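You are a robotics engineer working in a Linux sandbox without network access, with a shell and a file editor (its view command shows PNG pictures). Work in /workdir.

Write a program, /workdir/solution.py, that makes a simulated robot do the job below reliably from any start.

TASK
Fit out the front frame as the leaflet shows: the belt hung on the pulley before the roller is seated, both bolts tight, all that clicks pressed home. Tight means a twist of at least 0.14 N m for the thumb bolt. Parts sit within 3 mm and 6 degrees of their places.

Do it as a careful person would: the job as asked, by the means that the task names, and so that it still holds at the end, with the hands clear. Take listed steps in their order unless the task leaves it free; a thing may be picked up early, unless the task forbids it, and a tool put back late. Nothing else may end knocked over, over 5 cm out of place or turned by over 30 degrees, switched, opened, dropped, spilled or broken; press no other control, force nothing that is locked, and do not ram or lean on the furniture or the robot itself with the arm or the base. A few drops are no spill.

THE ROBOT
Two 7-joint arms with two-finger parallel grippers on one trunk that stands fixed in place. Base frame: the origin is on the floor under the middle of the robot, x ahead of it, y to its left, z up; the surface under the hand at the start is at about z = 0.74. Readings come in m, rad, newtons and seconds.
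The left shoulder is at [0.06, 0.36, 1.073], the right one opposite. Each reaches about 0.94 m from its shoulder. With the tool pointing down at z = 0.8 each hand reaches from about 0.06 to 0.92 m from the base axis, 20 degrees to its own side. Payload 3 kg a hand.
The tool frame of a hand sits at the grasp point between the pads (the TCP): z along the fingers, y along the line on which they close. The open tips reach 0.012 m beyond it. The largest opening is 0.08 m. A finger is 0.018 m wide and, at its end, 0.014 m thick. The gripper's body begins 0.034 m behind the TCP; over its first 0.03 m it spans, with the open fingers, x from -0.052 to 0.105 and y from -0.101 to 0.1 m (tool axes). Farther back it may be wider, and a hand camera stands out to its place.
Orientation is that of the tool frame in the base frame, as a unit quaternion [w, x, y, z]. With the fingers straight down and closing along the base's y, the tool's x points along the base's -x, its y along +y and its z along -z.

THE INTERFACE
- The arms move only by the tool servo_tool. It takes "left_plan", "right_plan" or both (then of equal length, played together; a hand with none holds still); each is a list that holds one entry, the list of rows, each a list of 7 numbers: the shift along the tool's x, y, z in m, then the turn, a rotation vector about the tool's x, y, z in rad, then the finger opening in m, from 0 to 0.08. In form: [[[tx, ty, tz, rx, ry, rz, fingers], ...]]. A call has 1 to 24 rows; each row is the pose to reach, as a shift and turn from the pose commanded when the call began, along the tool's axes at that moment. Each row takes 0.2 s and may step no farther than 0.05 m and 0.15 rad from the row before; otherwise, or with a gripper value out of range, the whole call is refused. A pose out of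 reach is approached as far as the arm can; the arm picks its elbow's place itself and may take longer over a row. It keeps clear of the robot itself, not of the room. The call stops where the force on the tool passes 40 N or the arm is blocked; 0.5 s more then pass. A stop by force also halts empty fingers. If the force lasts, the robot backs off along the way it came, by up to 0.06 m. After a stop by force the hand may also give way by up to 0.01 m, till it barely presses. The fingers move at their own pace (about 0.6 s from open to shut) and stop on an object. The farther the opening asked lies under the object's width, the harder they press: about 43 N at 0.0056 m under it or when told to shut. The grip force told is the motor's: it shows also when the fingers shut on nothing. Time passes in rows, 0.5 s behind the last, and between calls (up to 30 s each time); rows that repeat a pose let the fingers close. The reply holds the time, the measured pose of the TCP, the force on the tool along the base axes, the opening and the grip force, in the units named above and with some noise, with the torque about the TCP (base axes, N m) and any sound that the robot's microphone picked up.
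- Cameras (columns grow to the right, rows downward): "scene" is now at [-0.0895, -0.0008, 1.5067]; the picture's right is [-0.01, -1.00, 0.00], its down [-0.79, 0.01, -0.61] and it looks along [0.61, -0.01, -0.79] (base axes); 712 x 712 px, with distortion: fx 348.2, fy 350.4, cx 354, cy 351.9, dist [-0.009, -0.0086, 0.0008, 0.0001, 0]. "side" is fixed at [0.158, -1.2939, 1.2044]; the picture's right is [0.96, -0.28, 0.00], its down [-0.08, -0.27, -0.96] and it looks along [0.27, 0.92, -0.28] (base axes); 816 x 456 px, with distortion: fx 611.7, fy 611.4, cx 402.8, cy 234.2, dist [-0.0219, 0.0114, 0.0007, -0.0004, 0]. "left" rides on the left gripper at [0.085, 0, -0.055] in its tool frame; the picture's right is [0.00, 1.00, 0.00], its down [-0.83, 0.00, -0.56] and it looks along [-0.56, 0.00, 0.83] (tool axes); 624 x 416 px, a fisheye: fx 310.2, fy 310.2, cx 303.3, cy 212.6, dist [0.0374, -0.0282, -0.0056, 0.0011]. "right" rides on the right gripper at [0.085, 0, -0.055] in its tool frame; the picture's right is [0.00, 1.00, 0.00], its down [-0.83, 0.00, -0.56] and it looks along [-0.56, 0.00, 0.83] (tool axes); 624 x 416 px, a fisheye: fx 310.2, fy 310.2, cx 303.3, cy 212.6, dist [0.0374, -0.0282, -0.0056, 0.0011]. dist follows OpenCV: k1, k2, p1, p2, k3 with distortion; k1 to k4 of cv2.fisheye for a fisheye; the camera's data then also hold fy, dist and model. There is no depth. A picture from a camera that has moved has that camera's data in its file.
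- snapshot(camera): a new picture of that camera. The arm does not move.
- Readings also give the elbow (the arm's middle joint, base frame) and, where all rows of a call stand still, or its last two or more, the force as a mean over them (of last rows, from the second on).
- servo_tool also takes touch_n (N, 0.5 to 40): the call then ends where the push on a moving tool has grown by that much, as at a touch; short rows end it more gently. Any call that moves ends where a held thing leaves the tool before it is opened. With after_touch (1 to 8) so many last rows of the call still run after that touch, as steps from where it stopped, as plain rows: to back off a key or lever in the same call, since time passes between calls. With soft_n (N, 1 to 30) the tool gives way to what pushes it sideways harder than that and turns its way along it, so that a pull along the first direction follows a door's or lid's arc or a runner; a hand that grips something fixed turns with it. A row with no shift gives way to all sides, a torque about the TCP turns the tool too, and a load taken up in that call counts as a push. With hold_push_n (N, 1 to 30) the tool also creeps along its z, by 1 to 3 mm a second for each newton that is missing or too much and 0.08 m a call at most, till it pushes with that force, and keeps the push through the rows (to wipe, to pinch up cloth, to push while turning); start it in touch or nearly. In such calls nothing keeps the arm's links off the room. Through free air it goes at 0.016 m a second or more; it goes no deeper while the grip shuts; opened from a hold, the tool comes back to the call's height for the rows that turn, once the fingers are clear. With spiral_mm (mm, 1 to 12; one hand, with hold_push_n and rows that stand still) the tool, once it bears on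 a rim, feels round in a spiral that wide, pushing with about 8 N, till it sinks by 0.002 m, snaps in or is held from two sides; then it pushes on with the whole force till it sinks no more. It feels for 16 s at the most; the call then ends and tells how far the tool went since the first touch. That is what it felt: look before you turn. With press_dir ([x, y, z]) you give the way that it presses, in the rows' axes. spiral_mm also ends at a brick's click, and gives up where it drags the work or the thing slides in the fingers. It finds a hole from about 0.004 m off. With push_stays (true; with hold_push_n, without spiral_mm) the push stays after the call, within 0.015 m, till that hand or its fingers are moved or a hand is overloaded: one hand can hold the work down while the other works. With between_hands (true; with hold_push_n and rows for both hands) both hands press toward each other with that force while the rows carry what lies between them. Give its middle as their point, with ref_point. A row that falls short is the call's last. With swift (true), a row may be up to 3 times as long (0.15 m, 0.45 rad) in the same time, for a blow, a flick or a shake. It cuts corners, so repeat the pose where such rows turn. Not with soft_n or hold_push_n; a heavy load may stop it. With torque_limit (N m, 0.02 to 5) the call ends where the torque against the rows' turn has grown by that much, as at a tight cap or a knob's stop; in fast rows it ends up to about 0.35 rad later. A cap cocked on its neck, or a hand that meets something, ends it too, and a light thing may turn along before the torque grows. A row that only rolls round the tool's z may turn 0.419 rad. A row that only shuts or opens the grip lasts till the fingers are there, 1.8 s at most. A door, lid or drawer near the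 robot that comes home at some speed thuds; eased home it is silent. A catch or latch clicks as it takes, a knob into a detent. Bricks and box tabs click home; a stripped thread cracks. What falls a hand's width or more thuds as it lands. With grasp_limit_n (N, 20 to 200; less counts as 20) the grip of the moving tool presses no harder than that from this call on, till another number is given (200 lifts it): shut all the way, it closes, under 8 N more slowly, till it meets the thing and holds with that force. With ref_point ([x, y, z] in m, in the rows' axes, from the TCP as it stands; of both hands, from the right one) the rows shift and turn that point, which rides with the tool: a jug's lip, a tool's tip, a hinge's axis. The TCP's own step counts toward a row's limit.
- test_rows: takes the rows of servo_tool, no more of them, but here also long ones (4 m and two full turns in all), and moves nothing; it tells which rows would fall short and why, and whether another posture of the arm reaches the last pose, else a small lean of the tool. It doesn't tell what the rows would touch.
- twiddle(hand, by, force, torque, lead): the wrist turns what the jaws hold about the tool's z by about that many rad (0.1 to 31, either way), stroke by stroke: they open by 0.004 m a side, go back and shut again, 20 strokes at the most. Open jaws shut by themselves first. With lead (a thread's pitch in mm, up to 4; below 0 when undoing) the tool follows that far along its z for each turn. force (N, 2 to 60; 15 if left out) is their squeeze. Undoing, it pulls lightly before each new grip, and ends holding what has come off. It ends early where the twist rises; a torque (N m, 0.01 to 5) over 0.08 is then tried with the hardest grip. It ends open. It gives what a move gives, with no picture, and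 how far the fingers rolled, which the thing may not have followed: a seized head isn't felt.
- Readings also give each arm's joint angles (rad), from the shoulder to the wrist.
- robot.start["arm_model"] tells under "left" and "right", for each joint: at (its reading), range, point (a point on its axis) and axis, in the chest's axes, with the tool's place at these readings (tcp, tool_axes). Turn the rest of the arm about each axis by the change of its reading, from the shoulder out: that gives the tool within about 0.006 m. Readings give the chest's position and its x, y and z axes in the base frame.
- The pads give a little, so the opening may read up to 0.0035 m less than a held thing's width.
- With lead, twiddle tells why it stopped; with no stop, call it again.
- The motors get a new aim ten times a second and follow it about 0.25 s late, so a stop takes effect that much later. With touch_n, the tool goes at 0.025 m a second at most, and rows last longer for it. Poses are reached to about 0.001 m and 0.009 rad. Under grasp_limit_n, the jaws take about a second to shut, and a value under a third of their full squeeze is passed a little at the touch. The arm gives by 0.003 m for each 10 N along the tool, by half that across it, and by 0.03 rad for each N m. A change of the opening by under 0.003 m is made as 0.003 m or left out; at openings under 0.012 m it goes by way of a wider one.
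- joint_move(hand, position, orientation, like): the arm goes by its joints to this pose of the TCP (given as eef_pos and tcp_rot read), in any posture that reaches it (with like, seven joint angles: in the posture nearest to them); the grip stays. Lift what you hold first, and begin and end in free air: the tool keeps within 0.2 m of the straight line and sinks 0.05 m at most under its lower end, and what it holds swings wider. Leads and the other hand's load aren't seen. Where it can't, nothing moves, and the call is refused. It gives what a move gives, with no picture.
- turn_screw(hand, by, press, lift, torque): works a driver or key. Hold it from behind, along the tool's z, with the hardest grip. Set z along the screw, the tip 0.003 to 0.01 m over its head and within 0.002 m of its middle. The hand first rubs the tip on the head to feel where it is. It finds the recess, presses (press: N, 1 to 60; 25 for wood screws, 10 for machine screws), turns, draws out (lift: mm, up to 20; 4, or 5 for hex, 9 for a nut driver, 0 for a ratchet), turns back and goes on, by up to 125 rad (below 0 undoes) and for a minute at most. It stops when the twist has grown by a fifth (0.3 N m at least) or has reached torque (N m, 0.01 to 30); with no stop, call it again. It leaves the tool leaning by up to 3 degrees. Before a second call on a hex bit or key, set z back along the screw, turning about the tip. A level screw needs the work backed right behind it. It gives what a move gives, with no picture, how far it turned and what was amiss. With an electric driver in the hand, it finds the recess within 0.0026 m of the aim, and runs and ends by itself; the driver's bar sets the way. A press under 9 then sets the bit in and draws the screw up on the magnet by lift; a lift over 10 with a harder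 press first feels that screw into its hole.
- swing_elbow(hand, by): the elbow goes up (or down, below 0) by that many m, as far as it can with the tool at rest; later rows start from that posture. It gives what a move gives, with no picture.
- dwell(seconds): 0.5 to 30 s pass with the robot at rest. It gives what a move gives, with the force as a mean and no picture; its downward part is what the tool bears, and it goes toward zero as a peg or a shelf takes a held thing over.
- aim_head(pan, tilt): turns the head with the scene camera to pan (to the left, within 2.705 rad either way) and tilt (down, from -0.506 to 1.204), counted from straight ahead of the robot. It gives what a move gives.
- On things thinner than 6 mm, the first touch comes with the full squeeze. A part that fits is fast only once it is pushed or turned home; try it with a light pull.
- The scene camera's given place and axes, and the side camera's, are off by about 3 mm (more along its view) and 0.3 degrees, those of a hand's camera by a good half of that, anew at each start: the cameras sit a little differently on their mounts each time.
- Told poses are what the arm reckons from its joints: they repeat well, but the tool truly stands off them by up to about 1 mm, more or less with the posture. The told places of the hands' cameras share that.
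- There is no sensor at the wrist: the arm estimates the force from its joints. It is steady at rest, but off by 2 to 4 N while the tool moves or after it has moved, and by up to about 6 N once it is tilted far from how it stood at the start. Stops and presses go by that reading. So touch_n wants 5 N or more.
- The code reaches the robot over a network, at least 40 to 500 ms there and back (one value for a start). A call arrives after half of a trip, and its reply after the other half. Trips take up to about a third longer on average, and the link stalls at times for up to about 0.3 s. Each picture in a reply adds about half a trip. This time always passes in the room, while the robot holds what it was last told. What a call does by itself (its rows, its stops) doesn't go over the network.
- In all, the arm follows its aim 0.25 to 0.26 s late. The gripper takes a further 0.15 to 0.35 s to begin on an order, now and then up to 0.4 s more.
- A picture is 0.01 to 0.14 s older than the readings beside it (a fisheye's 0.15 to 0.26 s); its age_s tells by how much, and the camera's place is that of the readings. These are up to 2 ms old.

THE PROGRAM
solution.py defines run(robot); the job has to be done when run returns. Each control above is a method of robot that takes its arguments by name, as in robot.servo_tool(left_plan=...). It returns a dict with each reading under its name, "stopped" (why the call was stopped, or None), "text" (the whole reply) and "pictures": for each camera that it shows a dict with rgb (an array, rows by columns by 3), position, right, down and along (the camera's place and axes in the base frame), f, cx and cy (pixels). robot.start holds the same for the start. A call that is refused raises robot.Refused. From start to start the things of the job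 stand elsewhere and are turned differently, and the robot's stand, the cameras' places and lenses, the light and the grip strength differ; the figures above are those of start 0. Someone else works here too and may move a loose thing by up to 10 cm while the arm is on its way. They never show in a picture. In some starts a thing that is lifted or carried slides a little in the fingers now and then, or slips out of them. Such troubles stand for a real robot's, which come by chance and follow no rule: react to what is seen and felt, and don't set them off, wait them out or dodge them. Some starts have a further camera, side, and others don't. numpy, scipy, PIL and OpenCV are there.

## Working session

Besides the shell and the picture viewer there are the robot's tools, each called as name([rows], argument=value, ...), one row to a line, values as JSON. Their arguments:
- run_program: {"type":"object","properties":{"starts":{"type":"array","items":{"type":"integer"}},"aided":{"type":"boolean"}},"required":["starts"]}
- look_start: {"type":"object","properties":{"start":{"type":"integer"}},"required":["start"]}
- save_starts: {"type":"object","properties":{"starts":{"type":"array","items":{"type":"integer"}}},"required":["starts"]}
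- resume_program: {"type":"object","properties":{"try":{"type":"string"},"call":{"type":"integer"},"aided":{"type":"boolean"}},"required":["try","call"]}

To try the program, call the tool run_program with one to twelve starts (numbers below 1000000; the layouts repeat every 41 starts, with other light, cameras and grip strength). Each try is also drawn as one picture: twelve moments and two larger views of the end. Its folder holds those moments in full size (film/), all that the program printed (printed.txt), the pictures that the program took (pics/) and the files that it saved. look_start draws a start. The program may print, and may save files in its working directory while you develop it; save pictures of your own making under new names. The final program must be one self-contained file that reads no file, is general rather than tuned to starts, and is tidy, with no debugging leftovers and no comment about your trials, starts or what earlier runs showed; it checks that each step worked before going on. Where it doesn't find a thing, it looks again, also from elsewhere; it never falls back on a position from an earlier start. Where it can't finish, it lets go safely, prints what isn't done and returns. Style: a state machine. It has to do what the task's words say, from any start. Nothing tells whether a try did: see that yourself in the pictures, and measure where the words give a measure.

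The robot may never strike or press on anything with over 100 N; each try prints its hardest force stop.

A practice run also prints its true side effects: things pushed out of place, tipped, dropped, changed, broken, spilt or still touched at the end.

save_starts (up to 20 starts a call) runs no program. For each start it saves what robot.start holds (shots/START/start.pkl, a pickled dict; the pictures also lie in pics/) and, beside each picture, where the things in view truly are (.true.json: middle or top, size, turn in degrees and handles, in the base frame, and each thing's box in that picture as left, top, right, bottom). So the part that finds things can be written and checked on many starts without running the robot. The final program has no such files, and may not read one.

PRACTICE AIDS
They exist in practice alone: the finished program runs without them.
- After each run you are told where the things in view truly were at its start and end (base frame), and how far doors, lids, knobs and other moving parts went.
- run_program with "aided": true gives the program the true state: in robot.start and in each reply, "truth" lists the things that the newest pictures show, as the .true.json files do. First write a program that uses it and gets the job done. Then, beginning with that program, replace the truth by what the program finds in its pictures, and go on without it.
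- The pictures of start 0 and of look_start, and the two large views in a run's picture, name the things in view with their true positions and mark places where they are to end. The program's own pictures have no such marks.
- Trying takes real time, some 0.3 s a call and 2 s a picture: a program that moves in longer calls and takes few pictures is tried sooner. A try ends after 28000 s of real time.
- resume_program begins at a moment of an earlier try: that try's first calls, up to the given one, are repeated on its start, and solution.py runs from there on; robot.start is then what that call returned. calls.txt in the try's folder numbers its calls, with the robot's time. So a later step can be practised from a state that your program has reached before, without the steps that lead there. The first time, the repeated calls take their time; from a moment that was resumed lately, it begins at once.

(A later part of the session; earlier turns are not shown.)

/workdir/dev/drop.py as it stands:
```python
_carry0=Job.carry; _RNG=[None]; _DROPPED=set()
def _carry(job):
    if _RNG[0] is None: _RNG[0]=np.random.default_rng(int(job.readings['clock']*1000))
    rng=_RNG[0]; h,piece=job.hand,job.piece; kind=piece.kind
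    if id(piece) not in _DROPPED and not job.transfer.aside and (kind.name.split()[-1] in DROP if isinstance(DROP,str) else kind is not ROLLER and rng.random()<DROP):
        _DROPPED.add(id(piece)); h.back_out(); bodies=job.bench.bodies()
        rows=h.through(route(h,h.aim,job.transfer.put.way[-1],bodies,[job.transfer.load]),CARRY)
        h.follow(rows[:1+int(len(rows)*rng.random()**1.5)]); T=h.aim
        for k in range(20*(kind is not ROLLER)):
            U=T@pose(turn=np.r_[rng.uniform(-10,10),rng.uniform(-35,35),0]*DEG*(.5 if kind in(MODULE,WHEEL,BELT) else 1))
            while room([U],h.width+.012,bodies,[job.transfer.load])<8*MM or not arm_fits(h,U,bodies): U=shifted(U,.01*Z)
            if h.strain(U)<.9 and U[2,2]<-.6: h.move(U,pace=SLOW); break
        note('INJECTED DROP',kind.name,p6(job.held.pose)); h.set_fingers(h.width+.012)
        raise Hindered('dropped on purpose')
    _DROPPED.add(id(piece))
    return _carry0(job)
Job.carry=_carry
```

```bash
cd /workdir/dev; cat > br.sh <<'EOF'
#!/bin/bash
# br.sh RUN from to : one line per event
f=$(ls -d /workdir/runs/$1* | head -1)/log.txt
awk -v a=${2:-0} -v b=${3:-99999} '{if(match($0,/^   #[0-9]+/)) n=substr($0,5,RLENGTH-4)+0; if(n>=a&&n<=b) print n": "$0}' $f | grep -E ": (== APPROACH|  examined|INJECT|PRINT|  seen|held|  high|  top|  strokes|.*Error|.*REFUSED)" | sed -E 's/cpu [0-9]* wall [0-9]* //; s/after #[0-9]+ //; s/np.float64//g; s/, /,/g; s/\.0\b//g; s/-0\b([^.])/0\1/g; s/== APPROACH/>/; s/(examined [a-z ]+) \[[^]]*\] centre/\1/; s/piece (\[[^,]*,[^,]*,[^,]*),[^]]*\]/\1]/; s/  +/ /g' | awk '/^[0-9]+: (seen|held|high|top|strokes)/{sub(/^[0-9]+:/,""); printf "%s;",$0;next}{printf "\n%s",$0}' | cut -c1-${4:-260}; echo
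EOF
chmod +x br.sh; ./br.sh 020_start18 1338 1480; ./br.sh 020_start18 1747 1900;  ./br.sh 020_start5 845 1380
```

```text
1338: examined motor pad [-53. 92. 13.] tilt 106.38 1.57 1.00
1338: PRINT SKIPPED motor pad
1340: > sensor try 1 | right cost 3.81 [-124.3,-274.2,0] hold [0,-1,35.4,15.7,-15.7,89] open 24.00 way 2  seen [-0.3,0.7,0,0,0,-0.4] 1.78 1.00;
1347: INJECTED DROP sensor [-30.6,-224.8,112.5,-33,7,-4.2]
1348: PRINT sensor,carry: dropped on purpose
1368: examined sensor [ -58. -127. 5.] tilt 89.69 1.78 1.00
1369: > sensor try 4 | right cost 0.96 [-187,0.1,73] hold [0,-22,3,0,0,90] open 54.00 way 2 aside seen [0,0.1,0,0,0,0] 1.73 1.00; seen [0,-0.8,0,0,0,0] 1.67 1.00;
1380: > sensor try 5 | right cost 25.43 [-75.6,-115.9,5.2] hold [13.2,0,9.5,0,100,0] open 32.73 way 2 aside seen [0,-0.1,-0.5,0.1,0,0] 1.81 1.00; held 0.99 [0.5,0.1,0] 1.70 [-4.1,0.7,-0.9] 1.70 [-4.1,0.7,-0.9]; high -1.71;
1402: examined sensor [ -75. -104. 6.] tilt 89.98 1.69 1.00
1403: > sensor try 6 | right cost 23.30 [-64.9,-121.9,6.2] hold [13.1,0,13.1,0,110,0] open 27.70 way 2 aside seen [0.1,-0.7,-0.3,-0.4,0,0] 1.77 1.00; held 1.81 [0.5,0.2,-0.4] 1.84 [-0.8,1.9,-0.7] 1.84 [-0.8,1.9,-0.7]; high 0.48;
1425: examined sensor [ -70. -103. 6.] tilt 89.18 1.67 1.00
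1426: > sensor try 7 | right cost 22.81 [-59.3,-120.7,5.8] hold [13.2,0,9.5,0,100,0] open 27.70 way 2 aside seen [0,0,0,0.8,0,0] 1.78 1.00; held 1.76 [-0.6,0,-0.4] 1.78 [-1.4,0.8,-0.9] 1.78 [-1.4,0.8,-0.9]; high -0.42;
1448: examined sensor [ -76. -105. 6.] tilt 89.84 1.68 1.00
1449: > sensor try 8 | right cost 23.59 [-65.4,-122.9,6.1] hold [12.9,0,11.3,0,105,0] open 27.70 way 2 aside seen [0,-0.5,-0.4,-0.2,0,0] 1.75 1.00; held 1.80 [-0.5,0.1,-0.2] 1.82 [-2,1.8,-0.6] 1.82 [-2,1.8,-0.6]; high -0.34;
1471: examined sensor [ -71. -102. 6.] tilt 89.98 1.67 1.00
1472: > sensor try 9 | right cost 22.85 [-59.9,-119.9,6.1] hold [12.9,0,11.3,0,105,0] open 27.70 way 2 aside seen [0.1,-0.5,-0.4,0,0,0] 1.77 1.00; held 1.81 [0,0.1,0] 1.82 [-0.8,1,0] 1.82 [-0.8,1,0];


1747: examined sensor [ -75. -105. 6.] tilt 89.94 1.66 1.00
1747: PRINT SKIPPED sensor
1748: > breaker try 1 | right cost 3.13 [-172.5,-317.4,-0.1] hold [1.5,0,23.9,0,30,0] open 28.00 way 2  seen [0.2,-0.7,0,0,0,0] 1.70 1.00;
1755: INJECTED DROP breaker [-174.7,-311.8,65.5,16.6,-10.8,103.1]
1756: PRINT breaker,carry: dropped on purpose
1773: examined breaker [-179. -300. 11.] tilt 0.04 1.68 1.00
1774: > breaker try 4 | right cost 3.11 [-178.8,-299.7,-0.6] hold [-1.4,0,23.8,0,-28,0] open 28.00 way 2  seen [-0.2,0.1,0,0,0,0] 1.68 1.00; held 1.55 [-0.4,0,-0.1] 1.60 [-2.5,2,-0.1] 1.60 [-2.5,2,-0.1]; high 1.32; high -1.88;
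1790: > cord grommet try 1 | left cost 9.18 [-212.2,199.9,-0.1] hold [0,19.9,19.9,-39,39,83.7] open 51.61 way 4 aside seen [-0.1,-0.3,0,0,0,-0.1] 1.77 0.97; held 0.18 [0,0,0] 0.98 [3,5,-0.1] 0.98 [3,5,-0.1]; high -1.02;
1815: examined cord grommet [-195. 377. 10.] tilt 0.02 1.63 1.00
1816: > cord grommet try 2 | left cost 5.36 [-195.4,376.9,-0.6] hold [2.2,0,28.2,0,48,0] open 30.00 way 2  seen [0.2,-0.8,0,0,0,-0.1] 1.81 1.00; held 2.03 [-0.5,-0.5,-0.3] 2.07 [0.1,-1.1,0.1] 2.16 [-0.3,0.8,-9.9]; high -1.19; high -1.19; top -0.17; top -0.37;
1834: > switch try 1 | left cost 8.08 [-151.4,278,0.1] hold [-10.5,0,18.3,0,-25,0] open 44.73 way 2 aside seen [0.7,-1,-0.1,0,0,-0.9] 1.66 1.00; held 0.63 [-0.5,-0.1,-0.5] 1.30 [-6.4,0,0.2] 1.40 [-6.3,-0.9,14.9]; high -0.06;
1856: examined switch [-195. 399. 10.] tilt 0.02 1.52 1.00
1857: > switch try 2 | left cost 1.89 [-194.9,398.9,-0.1] hold [-0.5,0,22.4,0,-10,0] open 40.00 way 2  seen [0.1,0,0,0,0,0.2] 1.43 1.00; held 1.26 [0.1,0.1,-0.4] 1.37 [-2,1.9,0.3] 1.37 [-2,1.9,0.3]; high 6.78; high 1.88; high 0.58;
1871: > wheel try 1 | left cost 0.16 [-59.8,405.1,4.3] hold [0,0,53,0,0,0] open 30.00 way 2  seen [0,-0.3,0,0,0,0.6] 1.16 1.00; held 0.38 [-0.5,0,-0.2] 0.60 [2.8,-3,-0.1] 0.62 [4.5,-4,25.1]; high 0.11; top 0.40; top 0.60;
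1888: > wheel try 1 | right cost 0.36 [-60,-404.9,4.2] hold [0,0,53,0,0,0] open 30.00 way 2  seen [0.1,-0.2,0,0,0,0.2] 0.93 1.00;
1895: INJECTED DROP wheel [-58.7,-396.2,32.3,3.3,5.5,0]
1896: PRINT wheel,carry: dropped on purpose

 seen [-0.1,-0.2,0,0,0,2.7] 1.83 1.00;
851: INJECTED DROP sensor [-123.7,-264.4,74.6,-11.7,-37.2,-171.6]
852: PRINT sensor,carry: dropped on purpose
871: examined sensor [-161. -275. 6.] tilt 90.45 1.80 1.00
872: > sensor try 4 | right cost 0.30 [-187,0.3,73] hold [0,-22,3,0,0,90] open 54.00 way 2 aside seen [0,0.8,0,0,0,0] 1.71 1.00; seen [0,-1,0,0,0,0] 1.73 1.00;
890: > sensor try 5 | left cost 20.34 [-141.9,-283.2,5.9] hold [16,0,23.3,0,60,0] open 40.27 way 2 aside seen [0.2,-0.5,-0.5,0.3,0,0] 1.73 0.84; held 1.25 [0.6,0.1,-0.1] 1.69 [-1.1,2,0] 1.80 [-1.1,6,10]; high -1.36;
912: examined sensor [-124. -275. 6.] tilt 90.62 1.67 1.00
913: > sensor try 6 | left cost 7.39 [-105.4,-264.5,6] hold [-12,0,40.4,0,-55,0] open 27.70 way 2 aside seen [0,-0.1,0,0,0,0] 1.88 1.00; held 1.88 [1.1,0.1,0.2] 1.88 [0.4,1,0.3] 1.89 [-0.3,1.1,4.4]; high 0.67;
935: examined sensor [-123. -273. 6.] tilt 89.86 1.80 1.00
936: > sensor try 7 | left cost 7.54 [-104.3,-263,5.6] hold [-12,0,40.4,0,-55,0] open 27.70 way 2 aside seen [0,-0.4,0.2,-0.6,0,0] 1.86 1.00;
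942: PRINT sensor,carry: stopped in row 8 (left hand): the held thing left the tool; the commanded pose is now the measured one
961: examined sensor [-109. -267. 6.] tilt 90.40 1.71 1.00
964: > sensor try 10 | left cost 8.78 [-90.4,-256,6.1] hold [13.8,0,34,0,65,0] open 27.70 way 2 aside seen [0,0,-0.4,0.1,0,0] 1.75 1.00; held 0.62 [0.1,0,0.1] 1.72 [-5.9,-1.1,-0.2] 1.81 [-5.2,0.1,10.1]; high -3.27;
987: examined sensor [-95. -60. 21.] tilt 0.02 1.73 1.00
988: > sensor try 11 | left cost 3.84 [-95.3,-59.9,0.2] hold [1.5,0,35.9,0,30,0] open 28.00 way 2  seen [-0.3,-0.1,0,0,0,0.5] 1.76 1.00; held 1.77 [0.2,0,-0.7] 1.76 [1.6,-0.9,-1.1] 1.76 [1.6,-0.9,-1.1]; high 1.45; high 0.35;
1002: > breaker try 1 | left cost 0.99 [-180.4,-291.9,0] hold [0.5,0,22.4,0,10,0] open 28.00 way 2  seen [-0.4,-6.2,0,0,0,0] 1.57 1.00;
1009: INJECTED DROP breaker [-61.9,-197.6,108.1,-33.8,-1.5,-150.9]
1010: PRINT breaker,carry: dropped on purpose
1029: examined breaker [-165. -177. 8.] tilt 89.40 1.49 1.00
1032: PRINT breaker: no way to take it
1043: examined breaker [-165. -177. 8.] tilt 89.66 1.48 1.00
1046: PRINT breaker: no way to take it
1057: examined breaker [-165. -177. 8.] tilt 89.11 1.48 1.00
1060: PRINT breaker: no way to take it
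1071: examined breaker [-165. -177. 8.] tilt 89.65 1.49 1.00
1074: PRINT breaker: no way to take it
1085: examined breaker [-165. -177. 8.] tilt 88.76 1.49 1.00
1088: PRINT breaker: no way to take it
1099: examined breaker [-165. -177. 8.] tilt 90.44 1.48 1.00
1099: PRINT SKIPPED breaker
1100: > cord grommet try 1 | right cost 0.62 [-187,45,73] hold [0,-22,3,0,0,90] open 54.00 way 2 aside seen [0,0.1,0,0,0,0] 1.60 1.00; seen [0,0.3,0,0,0,0] 1.74 1.00;
1112: > cord grommet try 2 | right cost 4.19 [-145.1,229.8,-0.1] hold [0,18.1,23.2,-31.3,31.3,86] open 49.10 way 2 aside seen [0.1,0,0,0,0,0.2] 1.81 1.00; held 1.84 [0.1,-0.1,-0.1] 2.11 [-1.7,2.1,-0.4] 2.13 [2.6,-1.9,-13.4];
1121: PRINT cord grommet,lower: the arm fell short held 1.75 [0.6,0.1,-0.6] 2.12 [-2.3,2.9,-0.1] 2.12 [-2.3,2.9,-0.1]; high -3.53;
1139: examined cord grommet [-171. 328. 11.] tilt 0.02 1.68 1.00
1142: > cord grommet try 4 | right cost 2.45 [-171.4,328.2,-0.3] hold [0,0,16,0,0,90] open 49.00 way 2  seen [0.1,0.1,0,0,0,0.1] 1.28 1.00; held 1.31 [1.4,0.2,-0.5] 2.06 [-2.5,4.3,0.1] 2.06 [-2.5,4.3,0.1]; high 10.13;
1153: PRINT cord grommet,lower: it does not sink into its seat held 1.47 [0.7,0.2,0.6] 1.44 [0.9,0.1,0.4] 1.46 [1.2,1.8,-9.7]; high -1.34;
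1170: examined cord grommet [-74. -10. 11.] tilt 0.01 1.55 1.00
1172: > cord grommet try 6 | left cost 3.05 [-74.1,-10.4,-0.3] hold [0,0,16,0,0,90] open 49.00 way 2  seen [0.3,-0.6,-0.1,0,0,0] 1.42 1.00; held 0.41 [-1.2,-0.3,-0.3] 1.32 [-5,1.2,0.8] 1.32 [-5,1.2,0.8]; high 10.36; high 9.96; high 9.86; top 9.49; top 8.89;
1191: PRINT cord grommet: not home
1201: examined cord grommet [99. 2. 75.] tilt 35.21 1.81 1.00
1204: > cord grommet try 7 | right cost 2.98 [99.3,-3.9,65.8] hold [0,-0.5,17.4,7.9,-7.9,89.8] open 49.00 way 2  seen [0.3,0,-0.1,0,-0.1,-0.1] 1.72 1.00; held 1.51 [-0.4,0.2,-0.9] 1.83 [-2.1,2.2,0.2] 1.83 [-2.1,2.2,0.2]; high 10.59;
1214: PRINT cord grommet,lower: it does not sink into its seat held 1.42 [0,-0.1,0.7] 1.43 [0,0,0.7] 1.43 [0,0,0.7]; high -0.60;
1231: examined cord grommet [-75. -9. 11.] tilt 0.00 1.54 1.00
1233: > cord grommet try 9 | left cost 3.22 [-74.9,-9.4,-0.4] hold [0,0,16,0,0,90] open 49.00 way 2  seen [0.5,-0.6,-0.1,0,0,-0.1] 1.36 1.00; held 0.73 [-1.3,-0.2,-0.2] 1.35 [-5.3,1.8,-0.3] 1.35 [-5.3,1.8,-0.3]; high 9.56;
1245: PRINT cord grommet,lower: it does not sink into its seat held 1.06 [1.4,0.1,0.4] 1.25 [3.4,-1,0.2] 1.25 [3.4,-1,0.2]; high -2.26;
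1261: examined cord grommet [-73. -13. 11.] tilt 0.03 1.82 1.00
1263: > cord grommet try 11 | right cost 2.58 [-72.9,-12.7,-0.2] hold [0,0,16,0,0,90] open 49.00 way 2  seen [0.4,-1.1,0,0,0,0.3] 1.20 1.00; held 0.14 [-0.5,-0.1,-0.1] 1.91 [-6.3,-0.1,0.7] 1.91 [-6.3,-0.1,0.7]; high 9.52; high 8.41; high -2.69; top -1.87; top 
1280: > switch try 1 | right cost 2.01 [-217.3,250.3,0.1] hold [1,0,23.4,0,20,0] open 40.00 way 2  seen [0.1,-0.7,0,0,0,-0.5] 1.47 1.00;
1287: INJECTED DROP switch [-47.1,205.2,112.2,32.6,-4.9,138.9]
1288: PRINT switch,carry: dropped on purpose
1307: examined switch [-18. 264. 11.] tilt 178.66 1.65 1.00
1308: > switch try 4 | left cost 33.05 [-18.5,264.2,20.7] hold [0,4.9,-7.6,-113.4,113.4,25.1] open 32.29 way 2 aside seen [-0.2,0,0,0,0,0.2] 1.54 0.74; held 1.16 [0.8,0.1,0.1] 1.43 [2.3,1,0] 1.43 [2.3,1,0]; high 0.32;
1330: examined switch [164. 349. 14.] tilt 90.13 1.60 1.00
1331: > switch try 5 | left cost 8.81 [169.9,356.8,14.4] hold [0,16.3,17.6,-50.5,50.5,79.3] open 37.04 way 2 aside seen [-0.1,0,0,0,-0.8,0] 1.43 1.00; held 1.43 [0.3,-0.1,0.5] 1.68 [-4.7,3,0.6] 1.68 [-4.7,3,0.6]; high 3.91;
1354: examined switch [167. 351. 10.] tilt 0.04 1.57 1.00
1355: > switch try 6 | left cost 0.92 [166.7,351.2,0.1] hold [0,0,21,0,0,0] open 40.00 way 2  seen [0.1,-0.2,0,0,0,0] 1.45 1.00; held 0.42 [-0.3,-0.1,0] 1.25 [2.5,1.1,-1.2] 1.25 [2.5,1.1,-1.2]; high 8.47; high 3.47; high 2.07;
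1370: > wheel try 1 | left cost 0.84 [-59.5,404.7,4.3] hold [0,0,53,0,0,0] open 30.00 way 2  seen [-0.5,0.4,0,0,0,0.9] 1.00 1.00;
1378: INJECTED DROP wheel [-59,400.6,30.2,-2.8,1.5,-2.3]
1379: PRINT wheel,carry: dropped on purpose
```

```bash
cd /workdir/dev; wc src/*.py harness.py lib.py build.py drop.py
```

```text
   322   1577  12578 src/10_geometry.py
   188   1554  10505 src/20_models.py
   274   1882  15178 src/30_vision.py
   238   1764  13357 src/35_find.py
   238   1393  11648 src/40_hand.py
   204   1234  10242 src/45_bench.py
   289   2257  15670 src/50_plan.py
   384   1918  17960 src/60_job.py
   105    532   6783 harness.py
   102    402   6619 lib.py
    22     72   1208 build.py
    17     76   1184 drop.py
  2383  14661 122932 total
```

```bash
cd /workdir/dev; cat src/10_geometry.py src/20_models.py
```

```text
import itertools
from collections import Counter
from copy import copy
from dataclasses import dataclass, replace
from enum import Enum, auto
from functools import cache, cached_property
from operator import attrgetter, itemgetter

import cv2
import numpy as np
from scipy.ndimage import maximum_filter1d
from scipy.spatial.transform import Rotation

MM = 0.001
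DEG = np.pi / 180
X, Y, Z = np.eye(3)
ORIGIN = np.eye(4)


# ------------------------------------------------------------------ poses

def pose(shift=(0, 0, 0), turn=(0, 0, 0)):
    """A 4 x 4 pose from a shift and a rotation vector."""
    T = np.eye(4)
    T[:3, :3] = cv2.Rodrigues(np.array(turn, float))[0]
    T[:3, 3] = shift
    return T


def at_mm(x, y, z=0):
    return pose(np.array([x, y, z]) * MM)


def inverse(T):
    out = np.eye(4)
    out[:3, :3] = T[:3, :3].T
    out[:3, 3] = -T[:3, 3] @ T[:3, :3]
    return out


def apply(T, points):
    return np.asarray(points) @ T[:3, :3].T + T[:3, 3]


def apply_each(poses, points):
    poses = np.asarray(poses)
    return points @ poses[:, :3, :3].transpose(0, 2, 1) + poses[:, None, :3, 3]


def shifted(T, shift):
    """T moved along the outer axes."""
    out = T.copy()
    out[:3, 3] += shift
    return out


def turned(T, turn, about):
    """T turned round a point, both given in the outer axes."""
    return pose(about, turn) @ shifted(T, -np.asarray(about))


def rotvec(T):
    return Rotation.from_matrix(T[:3, :3]).as_rotvec()


def angle_between(A, B):
    return np.arccos(np.clip(((A[:3, :3] * B[:3, :3]).sum() - 1) / 2, -1, 1))


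def distance_between(A, B):
    return np.linalg.norm(A[:3, 3] - B[:3, 3])


def tilt_of(T):
    return np.arccos(np.clip(T[2, 2], -1, 1))


def blend(A, B, share):
    """The pose that share of the straight way from A to B."""
    step = inverse(A) @ B
    return A @ pose(step[:3, 3] * share, rotvec(step) * share)


def unit(v):
    return v / (np.linalg.norm(v, axis=-1, keepdims=True) + 1e-12)


def swing(start, end):
    """The shortest turn that takes one direction into another."""
    axis = np.cross(start, end)
    return unit(axis) * np.arctan2(np.linalg.norm(axis), start @ end)


def adjoint(T):
    """Maps a small shift and turn given in the axes of T to the outer axes."""
    R = T[:3, :3]
    return np.block([[R, np.cross(T[:3, 3], R.T).T], [np.zeros((3, 3)), R]])


def ticks(reach, step):
    """Evenly spaced values from -reach to reach, zero among them."""
    count = round(reach / step)
    return np.arange(-count, count + 1) * step


def grid(*axes):
    return np.stack(np.meshgrid(*axes, indexing="ij"), -1).reshape(-1, len(axes))


# ------------------------------------------------------------------ solids

class Solid:
    """A box, or a cylinder round one of the axes, given by its extents in mm.

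    One without thickness is a mark on a face. The edges of one that is not sharp are not looked for."""

    def __init__(self, x, y, z, axis=None, bore=0, sharp=True, painted=True):
        extents = np.sort(np.array([x, y, z], float)) * MM
        self.centre, self.half = extents.mean(1), (extents[:, 1] - extents[:, 0]) / 2
        self.axis, self.across = axis, [k for k in range(3) if k != axis]
        self.radius, self.bore = self.half[self.across[0]], bore / 2 * MM
        self.sharp, self.painted, self.flat = sharp, painted, self.half.min() == 0
        self.corners = self.centre + self.half * grid(*[(-1, 1)] * 3)

    def distance(self, points):
        """Signed distance of points from the surface."""
        q = np.abs(points - self.centre).T
        if self.axis is None:
            d = q - self.half[:, None]
        else:
            off_axis = np.hypot(*q[self.across])
            radial = np.maximum(off_axis - self.radius, (self.bore or -1) - off_axis)
            d = np.array([radial, q[self.axis] - self.half[self.axis]])
        return np.sqrt((np.maximum(d, 0) ** 2).sum(0)) + np.minimum(d.max(0), 0)

    def hit(self, eye, rays, grow):
        """How far each ray runs before it enters the solid, infinite where it misses."""
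        start, half = eye - self.centre, np.maximum(self.half + grow, 0)
        near, far = 0, np.inf
        for k in range(3) if self.axis is None else [self.axis]:
            middle, spread = -start[k] / rays[:, k], half[k] / np.abs(rays[:, k])
            near, far = np.maximum(near, middle - spread), np.minimum(far, middle + spread)
        if self.axis is not None:
            flat_rays, flat_start = rays[:, self.across], start[self.across]
            length = (flat_rays ** 2).sum(1)
            middle = -(flat_rays @ flat_start) / length
            outer, inner = [np.sqrt(np.maximum(middle ** 2 - (flat_start @ flat_start - r * r) / length, 0))
                            for r in (self.radius + grow, self.bore and self.bore - grow)]
            near, far = np.maximum(near, middle - outer), np.minimum(far, middle + outer)
            near = np.where(np.abs(near - middle) < inner, middle + inner, near)
        return np.where(near < far, near, np.inf)

    def line(self, middle, k, spacing):
        """Points on a line through the whole length of the solid along axis k."""
        count = round(2 * self.half[k] / spacing)
        return middle + np.outer((np.arange(count) * 2 + 1 - count) / max(count, 1) * self.half[k], np.eye(3)[k])

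    def edges(self, spacing):
        """Rows of point, tangent and two outward directions along the edges."""
        axes, rows = np.eye(3), []
        ends = [(-axes[k], axes[k]) if self.half[k] else (axes[k],) for k in range(3)]
        if self.axis is None:
            for k in range(3):
                for a, b in itertools.product(ends[k - 1], ends[k - 2]):
                    rows.append((self.line(self.centre + (a + b) * self.half, k, spacing), axes[k], a, b))
        else:
            a, b = axes[self.across]
            for radius, end in itertools.product({self.radius, self.bore or self.radius}, ends[self.axis]):
                turn = np.linspace(0, 2 * np.pi, max(6, round(2 * np.pi * radius / spacing)), False)[:, None]
                spoke, tangent = np.cos(turn) * a + np.sin(turn) * b, np.cos(turn) * b - np.sin(turn) * a
                rows.append((self.centre + end * self.half + radius * spoke, tangent, spoke, end))
        return np.concatenate([np.stack(np.broadcast_arrays(*row), 1) for row in rows])

    def flanks(self, eye, spacing):
        """Points and tangents of the two straight outlines that a cylinder shows to the eye."""
        u, v = (eye - self.centre)[self.across]
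        a, b = np.eye(3)[self.across]
        turns = np.arctan2(v, u) + np.array([-1, 1]) * np.arccos(self.radius / max(np.hypot(u, v), self.radius))
        points = np.concatenate([self.line(self.centre + self.radius * (np.cos(t) * a + np.sin(t) * b),
                                           self.axis, spacing) for t in turns])
        return points, np.tile(np.eye(3)[self.axis], (len(points), 1))

    def skin(self, spacing):
        """Points spread over the whole surface."""
        points = grid(*[np.linspace(-1, 1, max(2, int(np.ceil(2 * h / spacing)) + 1)) for h in self.half])
        points = points[np.abs(points).max(1) == 1]
        if self.axis is not None:
            reach = np.abs(points[:, self.across]).max(1)
            points[:, self.across] = unit(points[:, self.across]) * reach[:, None]
            points = points[reach * self.radius >= self.bore]
        return self.centre + points * self.half


def span(middle, size):
    return middle - size / 2, middle + size / 2


def block(size_x, size_y, z, at=(0, 0), **more):
    return Solid(span(at[0], size_x), span(at[1], size_y), z, **more)


def post(diameter, z, at=(0, 0), **more):
    """An upright cylinder."""
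    return Solid(span(at[0], diameter), span(at[1], diameter), z, axis=2, **more)


def drum(diameter, y, height=0, **more):
    """A cylinder that lies along y."""
    return Solid(span(0, diameter), y, span(height, diameter), axis=1, **more)


def spot(diameter, x, height):
    """A round mark on a face that looks along x."""
    return Solid((x, x), span(0, diameter), span(height, diameter), axis=0)


class Shape:
    """Solids that together make one thing."""

    def __init__(self, *solids):
        self.solids = solids
        self.massive = [s for s in solids if not s.flat]
        self.corners = np.concatenate([s.corners for s in solids])
        self.low, self.high = self.corners.min(0), self.corners.max(0)
        self.centre, self.radius = (self.low + self.high) / 2, np.linalg.norm(self.high - self.low) / 2

    def distance(self, points):
        return np.min([s.distance(points) for s in self.massive], 0)

    def hit(self, eye, rays, grow=0.0):
        rays = np.where(np.abs(rays) < 1e-9, 1e-9, rays)
        return np.min([s.hit(eye, rays, grow) for s in self.massive], 0)

    @cached_property
    def painted(self):
        return Shape(*[s for s in self.massive if s.painted])

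    @cached_property
    def skin(self):
        return np.concatenate([s.skin(max(3 * MM, self.radius / 22)) for s in self.massive])

    @cached_property
    def rims(self):
        return np.concatenate([s.edges(self.radius / 3)[:, 0] for s in self.massive])

    @cache
    def creases(self, spacing):
        """Points and tangents of the marks, and of the edges that no other solid covers or continues."""
        found = []
        for solid in (s for s in self.solids if s.sharp):
            points, tangents, a, b = solid.edges(spacing).transpose(1, 0, 2)
            filled = sum(self.distance(points + 0.2 * MM * (i * a + j * b)) < 0 for i in (-1, 1) for j in (-1, 1))
            keep = (filled % 2 == 1) | solid.flat
            found.append((points[keep], tangents[keep]))
        return found

    def outline(self, eye, spacing):
        """Points and tangents of all lines that the shape shows to the eye."""
        flanks = [s.flanks(eye, spacing) for s in self.massive if s.sharp and s.axis is not None]
        points, tangents = map(np.concatenate, zip(*self.creases(spacing), *flanks))
        reach = np.linalg.norm(points - eye, axis=1)
        seen = self.hit(eye, unit(points - eye), -0.1 * MM) > reach - 0.1 * MM
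        return points[seen], tangents[seen]


class Body:
    """A shape that stands at a pose."""

    def __init__(self, shape, place):
        self.shape, self.pose, self.back = shape, place, inverse(place)
        self.centre = apply(place, shape.centre)

    @cached_property
    def top(self):
        return apply(self.pose, self.shape.skin)[:, 2].max()

    @cached_property
    def foot(self):
        """The point under its middle, as low as its lowest."""
        return np.r_[self.centre[:2], apply(self.pose, self.shape.skin)[:, 2].min()]

    @cached_property
    def boxes(self):
        """Lowest and highest corner of each solid, in the outer axes."""
        corners = np.array([apply(self.pose, s.corners) for s in self.shape.massive])
        return corners.min(1), corners.max(1)

    def hit(self, eye, rays, grow=0.0):
        lengths = np.full(len(rays), np.inf)
        towards = self.centre - eye
        near = towards @ towards - (rays @ towards) ** 2 < (self.shape.radius + 2 * grow) ** 2
        if near.any():
            lengths[near] = self.shape.hit(apply(self.back, eye), rays[near] @ self.pose[:3, :3], grow)
        return lengths


def hidden(eye, points, bodies, grow=1 * MM):
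    """Which points the bodies hide from the eye."""
    rays, reach = unit(points - eye), np.linalg.norm(points - eye, axis=1)
    behind = np.zeros(len(points), bool)
    for body in bodies:
        behind |= body.hit(eye, rays, grow) < reach - 3 * grow
    return behind


def gaps(points, bodies, most):
    """How far each point is from the nearest of the bodies, up to a most."""
    flat = points.reshape(-1, 3)
    order = np.argsort(flat[:, 1])
    xs, ys, zs = flat[order].T.copy()
    lowest, highest = flat.min(0) - most, flat.max(0) + most
    result = np.full(len(flat), most)
    for body in bodies:
        lows, highs = body.boxes
        for k in np.flatnonzero(((lows < highest) & (highs > lowest)).all(1)):
            low, high = lows[k] - most, highs[k] + most
            a, b = np.searchsorted(ys, (low[1], high[1]))
            near = order[a:b][(zs[a:b] < high[2]) & (xs[a:b] > low[0]) & (xs[a:b] < high[0])]
            if len(near):
                found = body.shape.massive[k].distance(apply(body.back, flat[near]))
                result[near] = np.minimum(result[near], found)
    return result.reshape(points.shape[:-1])


# ------------------------------------------------------------------ the work
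# Sizes are in mm. The bench axes have their origin on the table under the middle of the frame,
# x along its arms toward the beam, y to the left and z up.

LEFT, RIGHT = 1, -1
SIDES = (LEFT, RIGHT)
TABLE_HEIGHT = 0.74
TABLE = Shape(Solid((-275, 430), (-1000, 465), (-200, 0)))
TRAY = Solid((-3, 85), (-200, 200), (30, 34.3))


def frame_side(s):
    """One arm of the frame with its wheel bracket and the block that it stands on."""
    def y(a, b):
        return s * a, s * b

    solids = [Solid((-117.5, 85), y(200, 220), (30, 70)), Solid((-111, 109), y(195.7, 223.8), (0, 30)),
              Solid((7, 12), y(220, 260), (30.5, 50)), Solid((68, 73), y(220, 260), (30.5, 50)),
              post(6.3, (70, 79), (-102, s * 210)), post(7, (70, 79), (100, s * 198)),
              post(6.4, (70, 70), (-60, s * 210)), Solid((114.5, 117.5), y(110, 130), (0, 63)),
              Solid((117.5, 140), y(110, 130), (0, 5), sharp=False)]
    for cheek in y(226, 231), y(251, 256):
        solids += [Solid((12, 68), cheek, (30.5, 41)), Solid((12, 35.5), cheek, (41, 56)),
                   Solid((44.5, 68), cheek, (41, 56))]
    return solids + [block(4, 20, (70, 78), (x, s * 210), sharp=False) for x in (-69.5, -50.5)]


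FRAME = Shape(
    TRAY, Solid((-3, -0.4), (-200, 200), (34.3, 38)), Solid((85, 114.5), (-9.4, 9.4), (30, 58.5)),
    *[Solid((85, 114.5), (s * 9.4, s * 220), (30, 70)) for s in SIDES], block(14.3, 75.3, (70, 70), (99.9, -90.2)),
    post(3.8, (34.3, 46.5), (42, 83.5)), post(3.8, (34.3, 46.5), (42, 177.5)),
    post(5.8, (34.3, 46.5), (48, -40)), post(5.8, (34.3, 46.5), (48, -110)),
    post(32, (34.3, 45), (42, 30), bore=27), post(22.3, (70, 77), (99.7, 59.7), bore=18),
    block(19, 23.5, (34.3, 51), (15.7, -166.2)), block(13.9, 17.5, (51, 51), (15.7, -166.2)),
    block(25.5, 36, (70, 77), (100, 120), sharp=False), *frame_side(LEFT), *frame_side(RIGHT))

STANDS = Shape(
    Solid((-217, -157), (-105, 148), (0, 6)), *[block(52, 20, (6, 62), (-187, y)) for y in (-91, 134)],
    *[block(47, 43, (0, 4), (-60, s * 405)) for s in SIDES],
    *[block(8, 32, (4, 9), (x, s * 405)) for s in SIDES for x in (-78, -42)],
    *[block(32, 32, (0, 19.3), (25, s * 405)) for s in SIDES], *[post(7, (19.3, 19.3), (25, s * 405)) for s in SIDES])

NEXT_JOB = Shape(Solid((-280, -40), (-900, -480), (0, 14)), Solid((-35, 100), (-900, -545), (0, 75)),
                 Solid((125, 350), (-900, -595), (0, 260)))

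LEAFLET = Shape(Solid((0, 1), (-210, 210), (3, 303)), Solid((0, 0), (-200, 200), (11, 275)))
LEAFLET_STAND = Shape(Solid((-7, 150), (-218, 218), (-5, 310)))
LEAFLET_LEAN = pose(turn=30 * DEG * Y)


@dataclass(frozen=True)
class Paint:
    """A colour in shares of the table's, and how far shade may dim and light may raise it."""
    colour: tuple
    darkest: float = 0.45
    brightest: float = 1.6
    on_top: bool = False    # it stands out only on the faces that look up


RIBBED, CREAM = Paint(None, on_top=True), Paint((1.5, 1.47, 1.44), 0.84, on_top=True)
NAVY, GREY = Paint((0.55, 0.6, 0.69), 0.4, 1.2), Paint((0.6, 0.6, 0.63), 0.7, 1.25)
BLACK, GLOSSY_BLACK = Paint((0.3, 0.3, 0.31), 0.2, 1.4), Paint((0.3, 0.3, 0.31), 0.1, 1.9)
GREEN, BLUE, YELLOW = Paint((0.24, 0.51, 0.31)), Paint((0.19, 0.41, 0.85)), Paint((1.25, 1.04, 0.26))
ORANGE, SCARLET, CRIMSON = Paint((1.2, 0.62, 0.25)), Paint((1.13, 0.42, 0.3)), Paint((1.2, 0.4, 0.39), 0.3)


@dataclass(frozen=True)
class Grip:
    """Faces to take a part by: the turn of the closing line off the part's y (None: any), their distance
    apart, the band of heights that the pads may cover, and where along its y the part balances."""
    turn: float
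    width: float
    band: tuple
    balance: float = 0


@dataclass(eq=False)
class Kind:
    """A sort of part, in its own axes: upright as it is fitted, the origin under its middle."""
    name: str
    shape: Shape
    paint: Paint
    ways_round: int         # how many turns about z look and fit alike; 0 for any
    grips: list
    rim: float              # how far above its seat it first meets the frame
    soft: bool = False
    clicks: bool = False
    let_go: float = 0       # how far above its seat the fingers have to leave it
    stands: tuple = ()      # the holders on the bench that are made for it
    ways_over: int = 1      # how many turns about y look and fit alike
    mouth: Solid = None     # where it is hollow and looks pitch dark

    @property
    def colour(self):
        """Its paint, if that shows on all its faces."""
        return None if self.paint and self.paint.on_top else self.paint

    @cached_property
    def turns(self):
        """The turns about its z that leave the part as it was."""
        return [pose(turn=angle * Z) for angle in np.linspace(0, 2 * np.pi, self.ways_round or 24, False)]

    @cached_property
    def rolls(self):
        """The same about its y."""
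        return [turned(ORIGIN, angle * Y, self.shape.centre) for angle in np.linspace(0, 2 * np.pi, self.ways_over, False)]

    def spins(self, place):
        """Whether a turn about the vertical makes no difference to it at this pose."""
        return self.ways_round == 0 and abs(place[2, 2]) > 0.98


MODULE = Kind("power module", Shape(
    block(51, 110.5, (0, 2), painted=False), block(43.6, 76.3, (2, 20)),
    *[block(1.6, 76.3, (20, 30.4), (6 * k, 0)) for k in np.arange(-3.5, 4)],
    *[post(6.8, (2, 2), (0, s * 47)) for s in SIDES]), RIBBED, 2, [Grip(90, 44, (21.5, 30))], rim=13)
CAPACITOR = Kind("capacitor", Shape(post(24.7, (0, 36.2)), post(19, (36.2, 36.2))),
                 GREEN, 0, [Grip(None, 25, (14, 36))], rim=11)
SENSOR = Kind("sensor", Shape(block(11.7, 15.7, (0, 42)), *[spot(4, s * 5.85, 35) for s in SIDES]),
              ORANGE, 2, [Grip(0, 16, (21, 42)), Grip(90, 12, (21, 42))], rim=17, clicks=True)
PAD = Kind("motor pad", Shape(post(29.8, (0, 3.5), bore=8), post(23.6, (3.5, 17.8), bore=8)),
           BLUE, 0, [Grip(None, 24, (7.5, 18))], rim=13, soft=True)
GROMMET = Kind("cord grommet", Shape(
    block(31.5, 17.5, (0, 22)), *[block(2.8, 27.5, (0, 22), (s * 17.15, 0)) for s in SIDES],
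    *[spot(7, s * 18.55, 10) for s in SIDES]), CREAM, 2, [Grip(0, 18, (13.5, 22)), Grip(90, 37, (4, 22))], rim=12)
BREAKER = Kind("breaker", Shape(post(15.3, (0, 20)), post(9.5, (20, 24))),
               YELLOW, 0, [Grip(None, 16, (9, 20))], rim=7, clicks=True)
SWITCH = Kind("switch", Shape(block(17.5, 27.7, (0, 17)), block(14, 22, (17, 20))),
              CRIMSON, 2, [Grip(0, 28, (9, 17)), Grip(90, 18, (9, 17))], rim=7, clicks=True)
WHEEL = Kind("wheel", Shape(drum(49.6, span(0, 12.4), 25, painted=False), drum(45, span(0, 16.6), 25, sharp=False),
                            drum(7.6, span(0, 29.5), 25, painted=False)),
             GREY, 2, [Grip(0, 18, (41, 50))], rim=15, let_go=10.5, ways_over=72,
             stands=tuple(at_mm(-60, s * 405, 4.3) for s in SIDES))
HOOD = Kind("hood", Shape(block(62.6, 36, (0, 28))), GLOSSY_BLACK, 2, [Grip(90, 63, (9, 28)), Grip(0, 36.5, (21.5, 28))],
            rim=20, clicks=True, mouth=block(52, 27, (-0.5, -0.5)))
BELT = Kind("belt", Shape(post(99.7, (0, 9.4), bore=93)), BLACK, 0, [], rim=0, ways_over=2)
ROLLER = Kind("roller", Shape(
    drum(42, (-180, 180), painted=False), drum(32, (-183, 183), painted=False, sharp=False),
    *[drum(size, y, sharp=False) for size, y in ((72, (-155, -152)), (63, (-171, -155)), (72, (-174, -171)))],
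    drum(12, (-199, 199), painted=False), *[block(14, 24, (-4, 4), (0, s * 211), painted=False) for s in SIDES],
    *[post(8, (4, 4), (0, s * 210)) for s in SIDES]),
    BLACK, 1, [Grip(90, 42, (-9, 9), -22)], rim=8, ways_over=2, stands=(at_mm(-187, 0, 73),))
ROLLER_END = Kind("roller's end", Shape(block(14, 24, (-4, 4), (0, -211)), post(8, (4, 4), (0, -210))), None, 1, [], rim=0)
BOLT = Kind("thumb bolt", Shape(post(24, (28, 40)), post(12, (21.5, 28), painted=False), post(6, (0, 21.5), painted=False)),
            None, 0, [Grip(None, 24, (29, 40))], rim=21.5, stands=tuple(at_mm(25, s * 405, 2.7) for s in SIDES))
BUMPER = Kind("bumper", Shape(post(27.7, (0, 15.5)), post(22, (15.5, 18.8), sharp=False), post(18.5, (18.8, 19.8)),
                              post(8, (0, 0))),
              BLACK, 0, [Grip(None, 28, (2.5, 16))], rim=9, soft=True, clicks=True)
CUSHION = Kind("cushion", Shape(post(25.6, (0, 13.9)), post(8.4, (0, 0))),
               SCARLET, 0, [Grip(None, 26, (2.5, 14))], rim=9, soft=True, clicks=True)

# The belt round the pulley's axis, in the roller's axes, and how far below that it hangs.
BELT_ON_PULLEY = pose(-163 * MM * Y, -6 * DEG * Y) @ pose(turn=90 * DEG * X) @ at_mm(0, 0, -4.7)
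BELT_SAG = 14 * MM
# Its way there, as shift and yaw: over the shaft, past the frame's arm, across the flange with the held side
# leading, and sideways into the groove.
BELT_WAY = np.array([(-6, -80, 4, 8), (-6, -36, 4, 8), (2, -23, 4, 8), (10, -16, 4, 8), (10, -9, 1, 7),
                     (8.3, -6, 1, 4), (8.3, -2, 1, -1), (10, -1, 1, -1), (12.5, 0, -2, 0)])
ROLLER_PLAY = 46 * MM       # how far the roller can lie off the middle of its cradle


def hanging_belt(roller):
    return shifted(roller @ BELT_ON_PULLEY, -BELT_SAG * Z)


# The leaflet's steps in their order, as the kind of part and its seat.
STEPS = [
    (MODULE, at_mm(42, 130.3, 34)), (CAPACITOR, at_mm(42, 30, 34)),
    (PAD, at_mm(48, -40, 34)), (PAD, at_mm(48, -110, 34)), (SENSOR, at_mm(15.8, -166.1, 34)),
    (BREAKER, at_mm(99.8, 59.8, 70)), (GROMMET, at_mm(99.8, 0, 58.5)), (SWITCH, at_mm(99.8, 119.8, 70)),
    *[(WHEEL, at_mm(40, s * 241, 20)) for s in SIDES],
    *[(HOOD, at_mm(40, -s * 241, 50)) for s in SIDES],
    (BELT, None), (ROLLER, at_mm(-60, 0, 74)),
    *[(BOLT, at_mm(-60, -s * 210, 56.6)) for s in SIDES],
    *[step for s in SIDES for step in ((BUMPER, at_mm(100, s * 198, 70)), (CUSHION, at_mm(-102, s * 210, 70)))]]


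@cache
def gripper(opening_mm):
    """The fingers and the rest of the hand, in the tool's axes."""
    w = opening_mm / 2
    steps = [(9, 0, 14.5, (-6, 12)), (9.5, 7, 19, (-12, -6)), (10, 10, 25, (-20, -12)), (11, 10, 28, (-34, -20))]
    fingers = [Solid((-x, x), (s * (w + inner), s * (w + outer)), z) for x, inner, outer, z in steps for s in SIDES]
    return Shape(*fingers), Shape(
        Solid((-21, 21), (-102, 102), (-100, -34)), Solid((-52, -21), (-17, 17), (-80, -44)),
        Solid((72, 110), (-14, 14), (-84, -46)), Solid((21, 80), (-8, 8), (-100, -68)), post(90, (-170, -100)))
```

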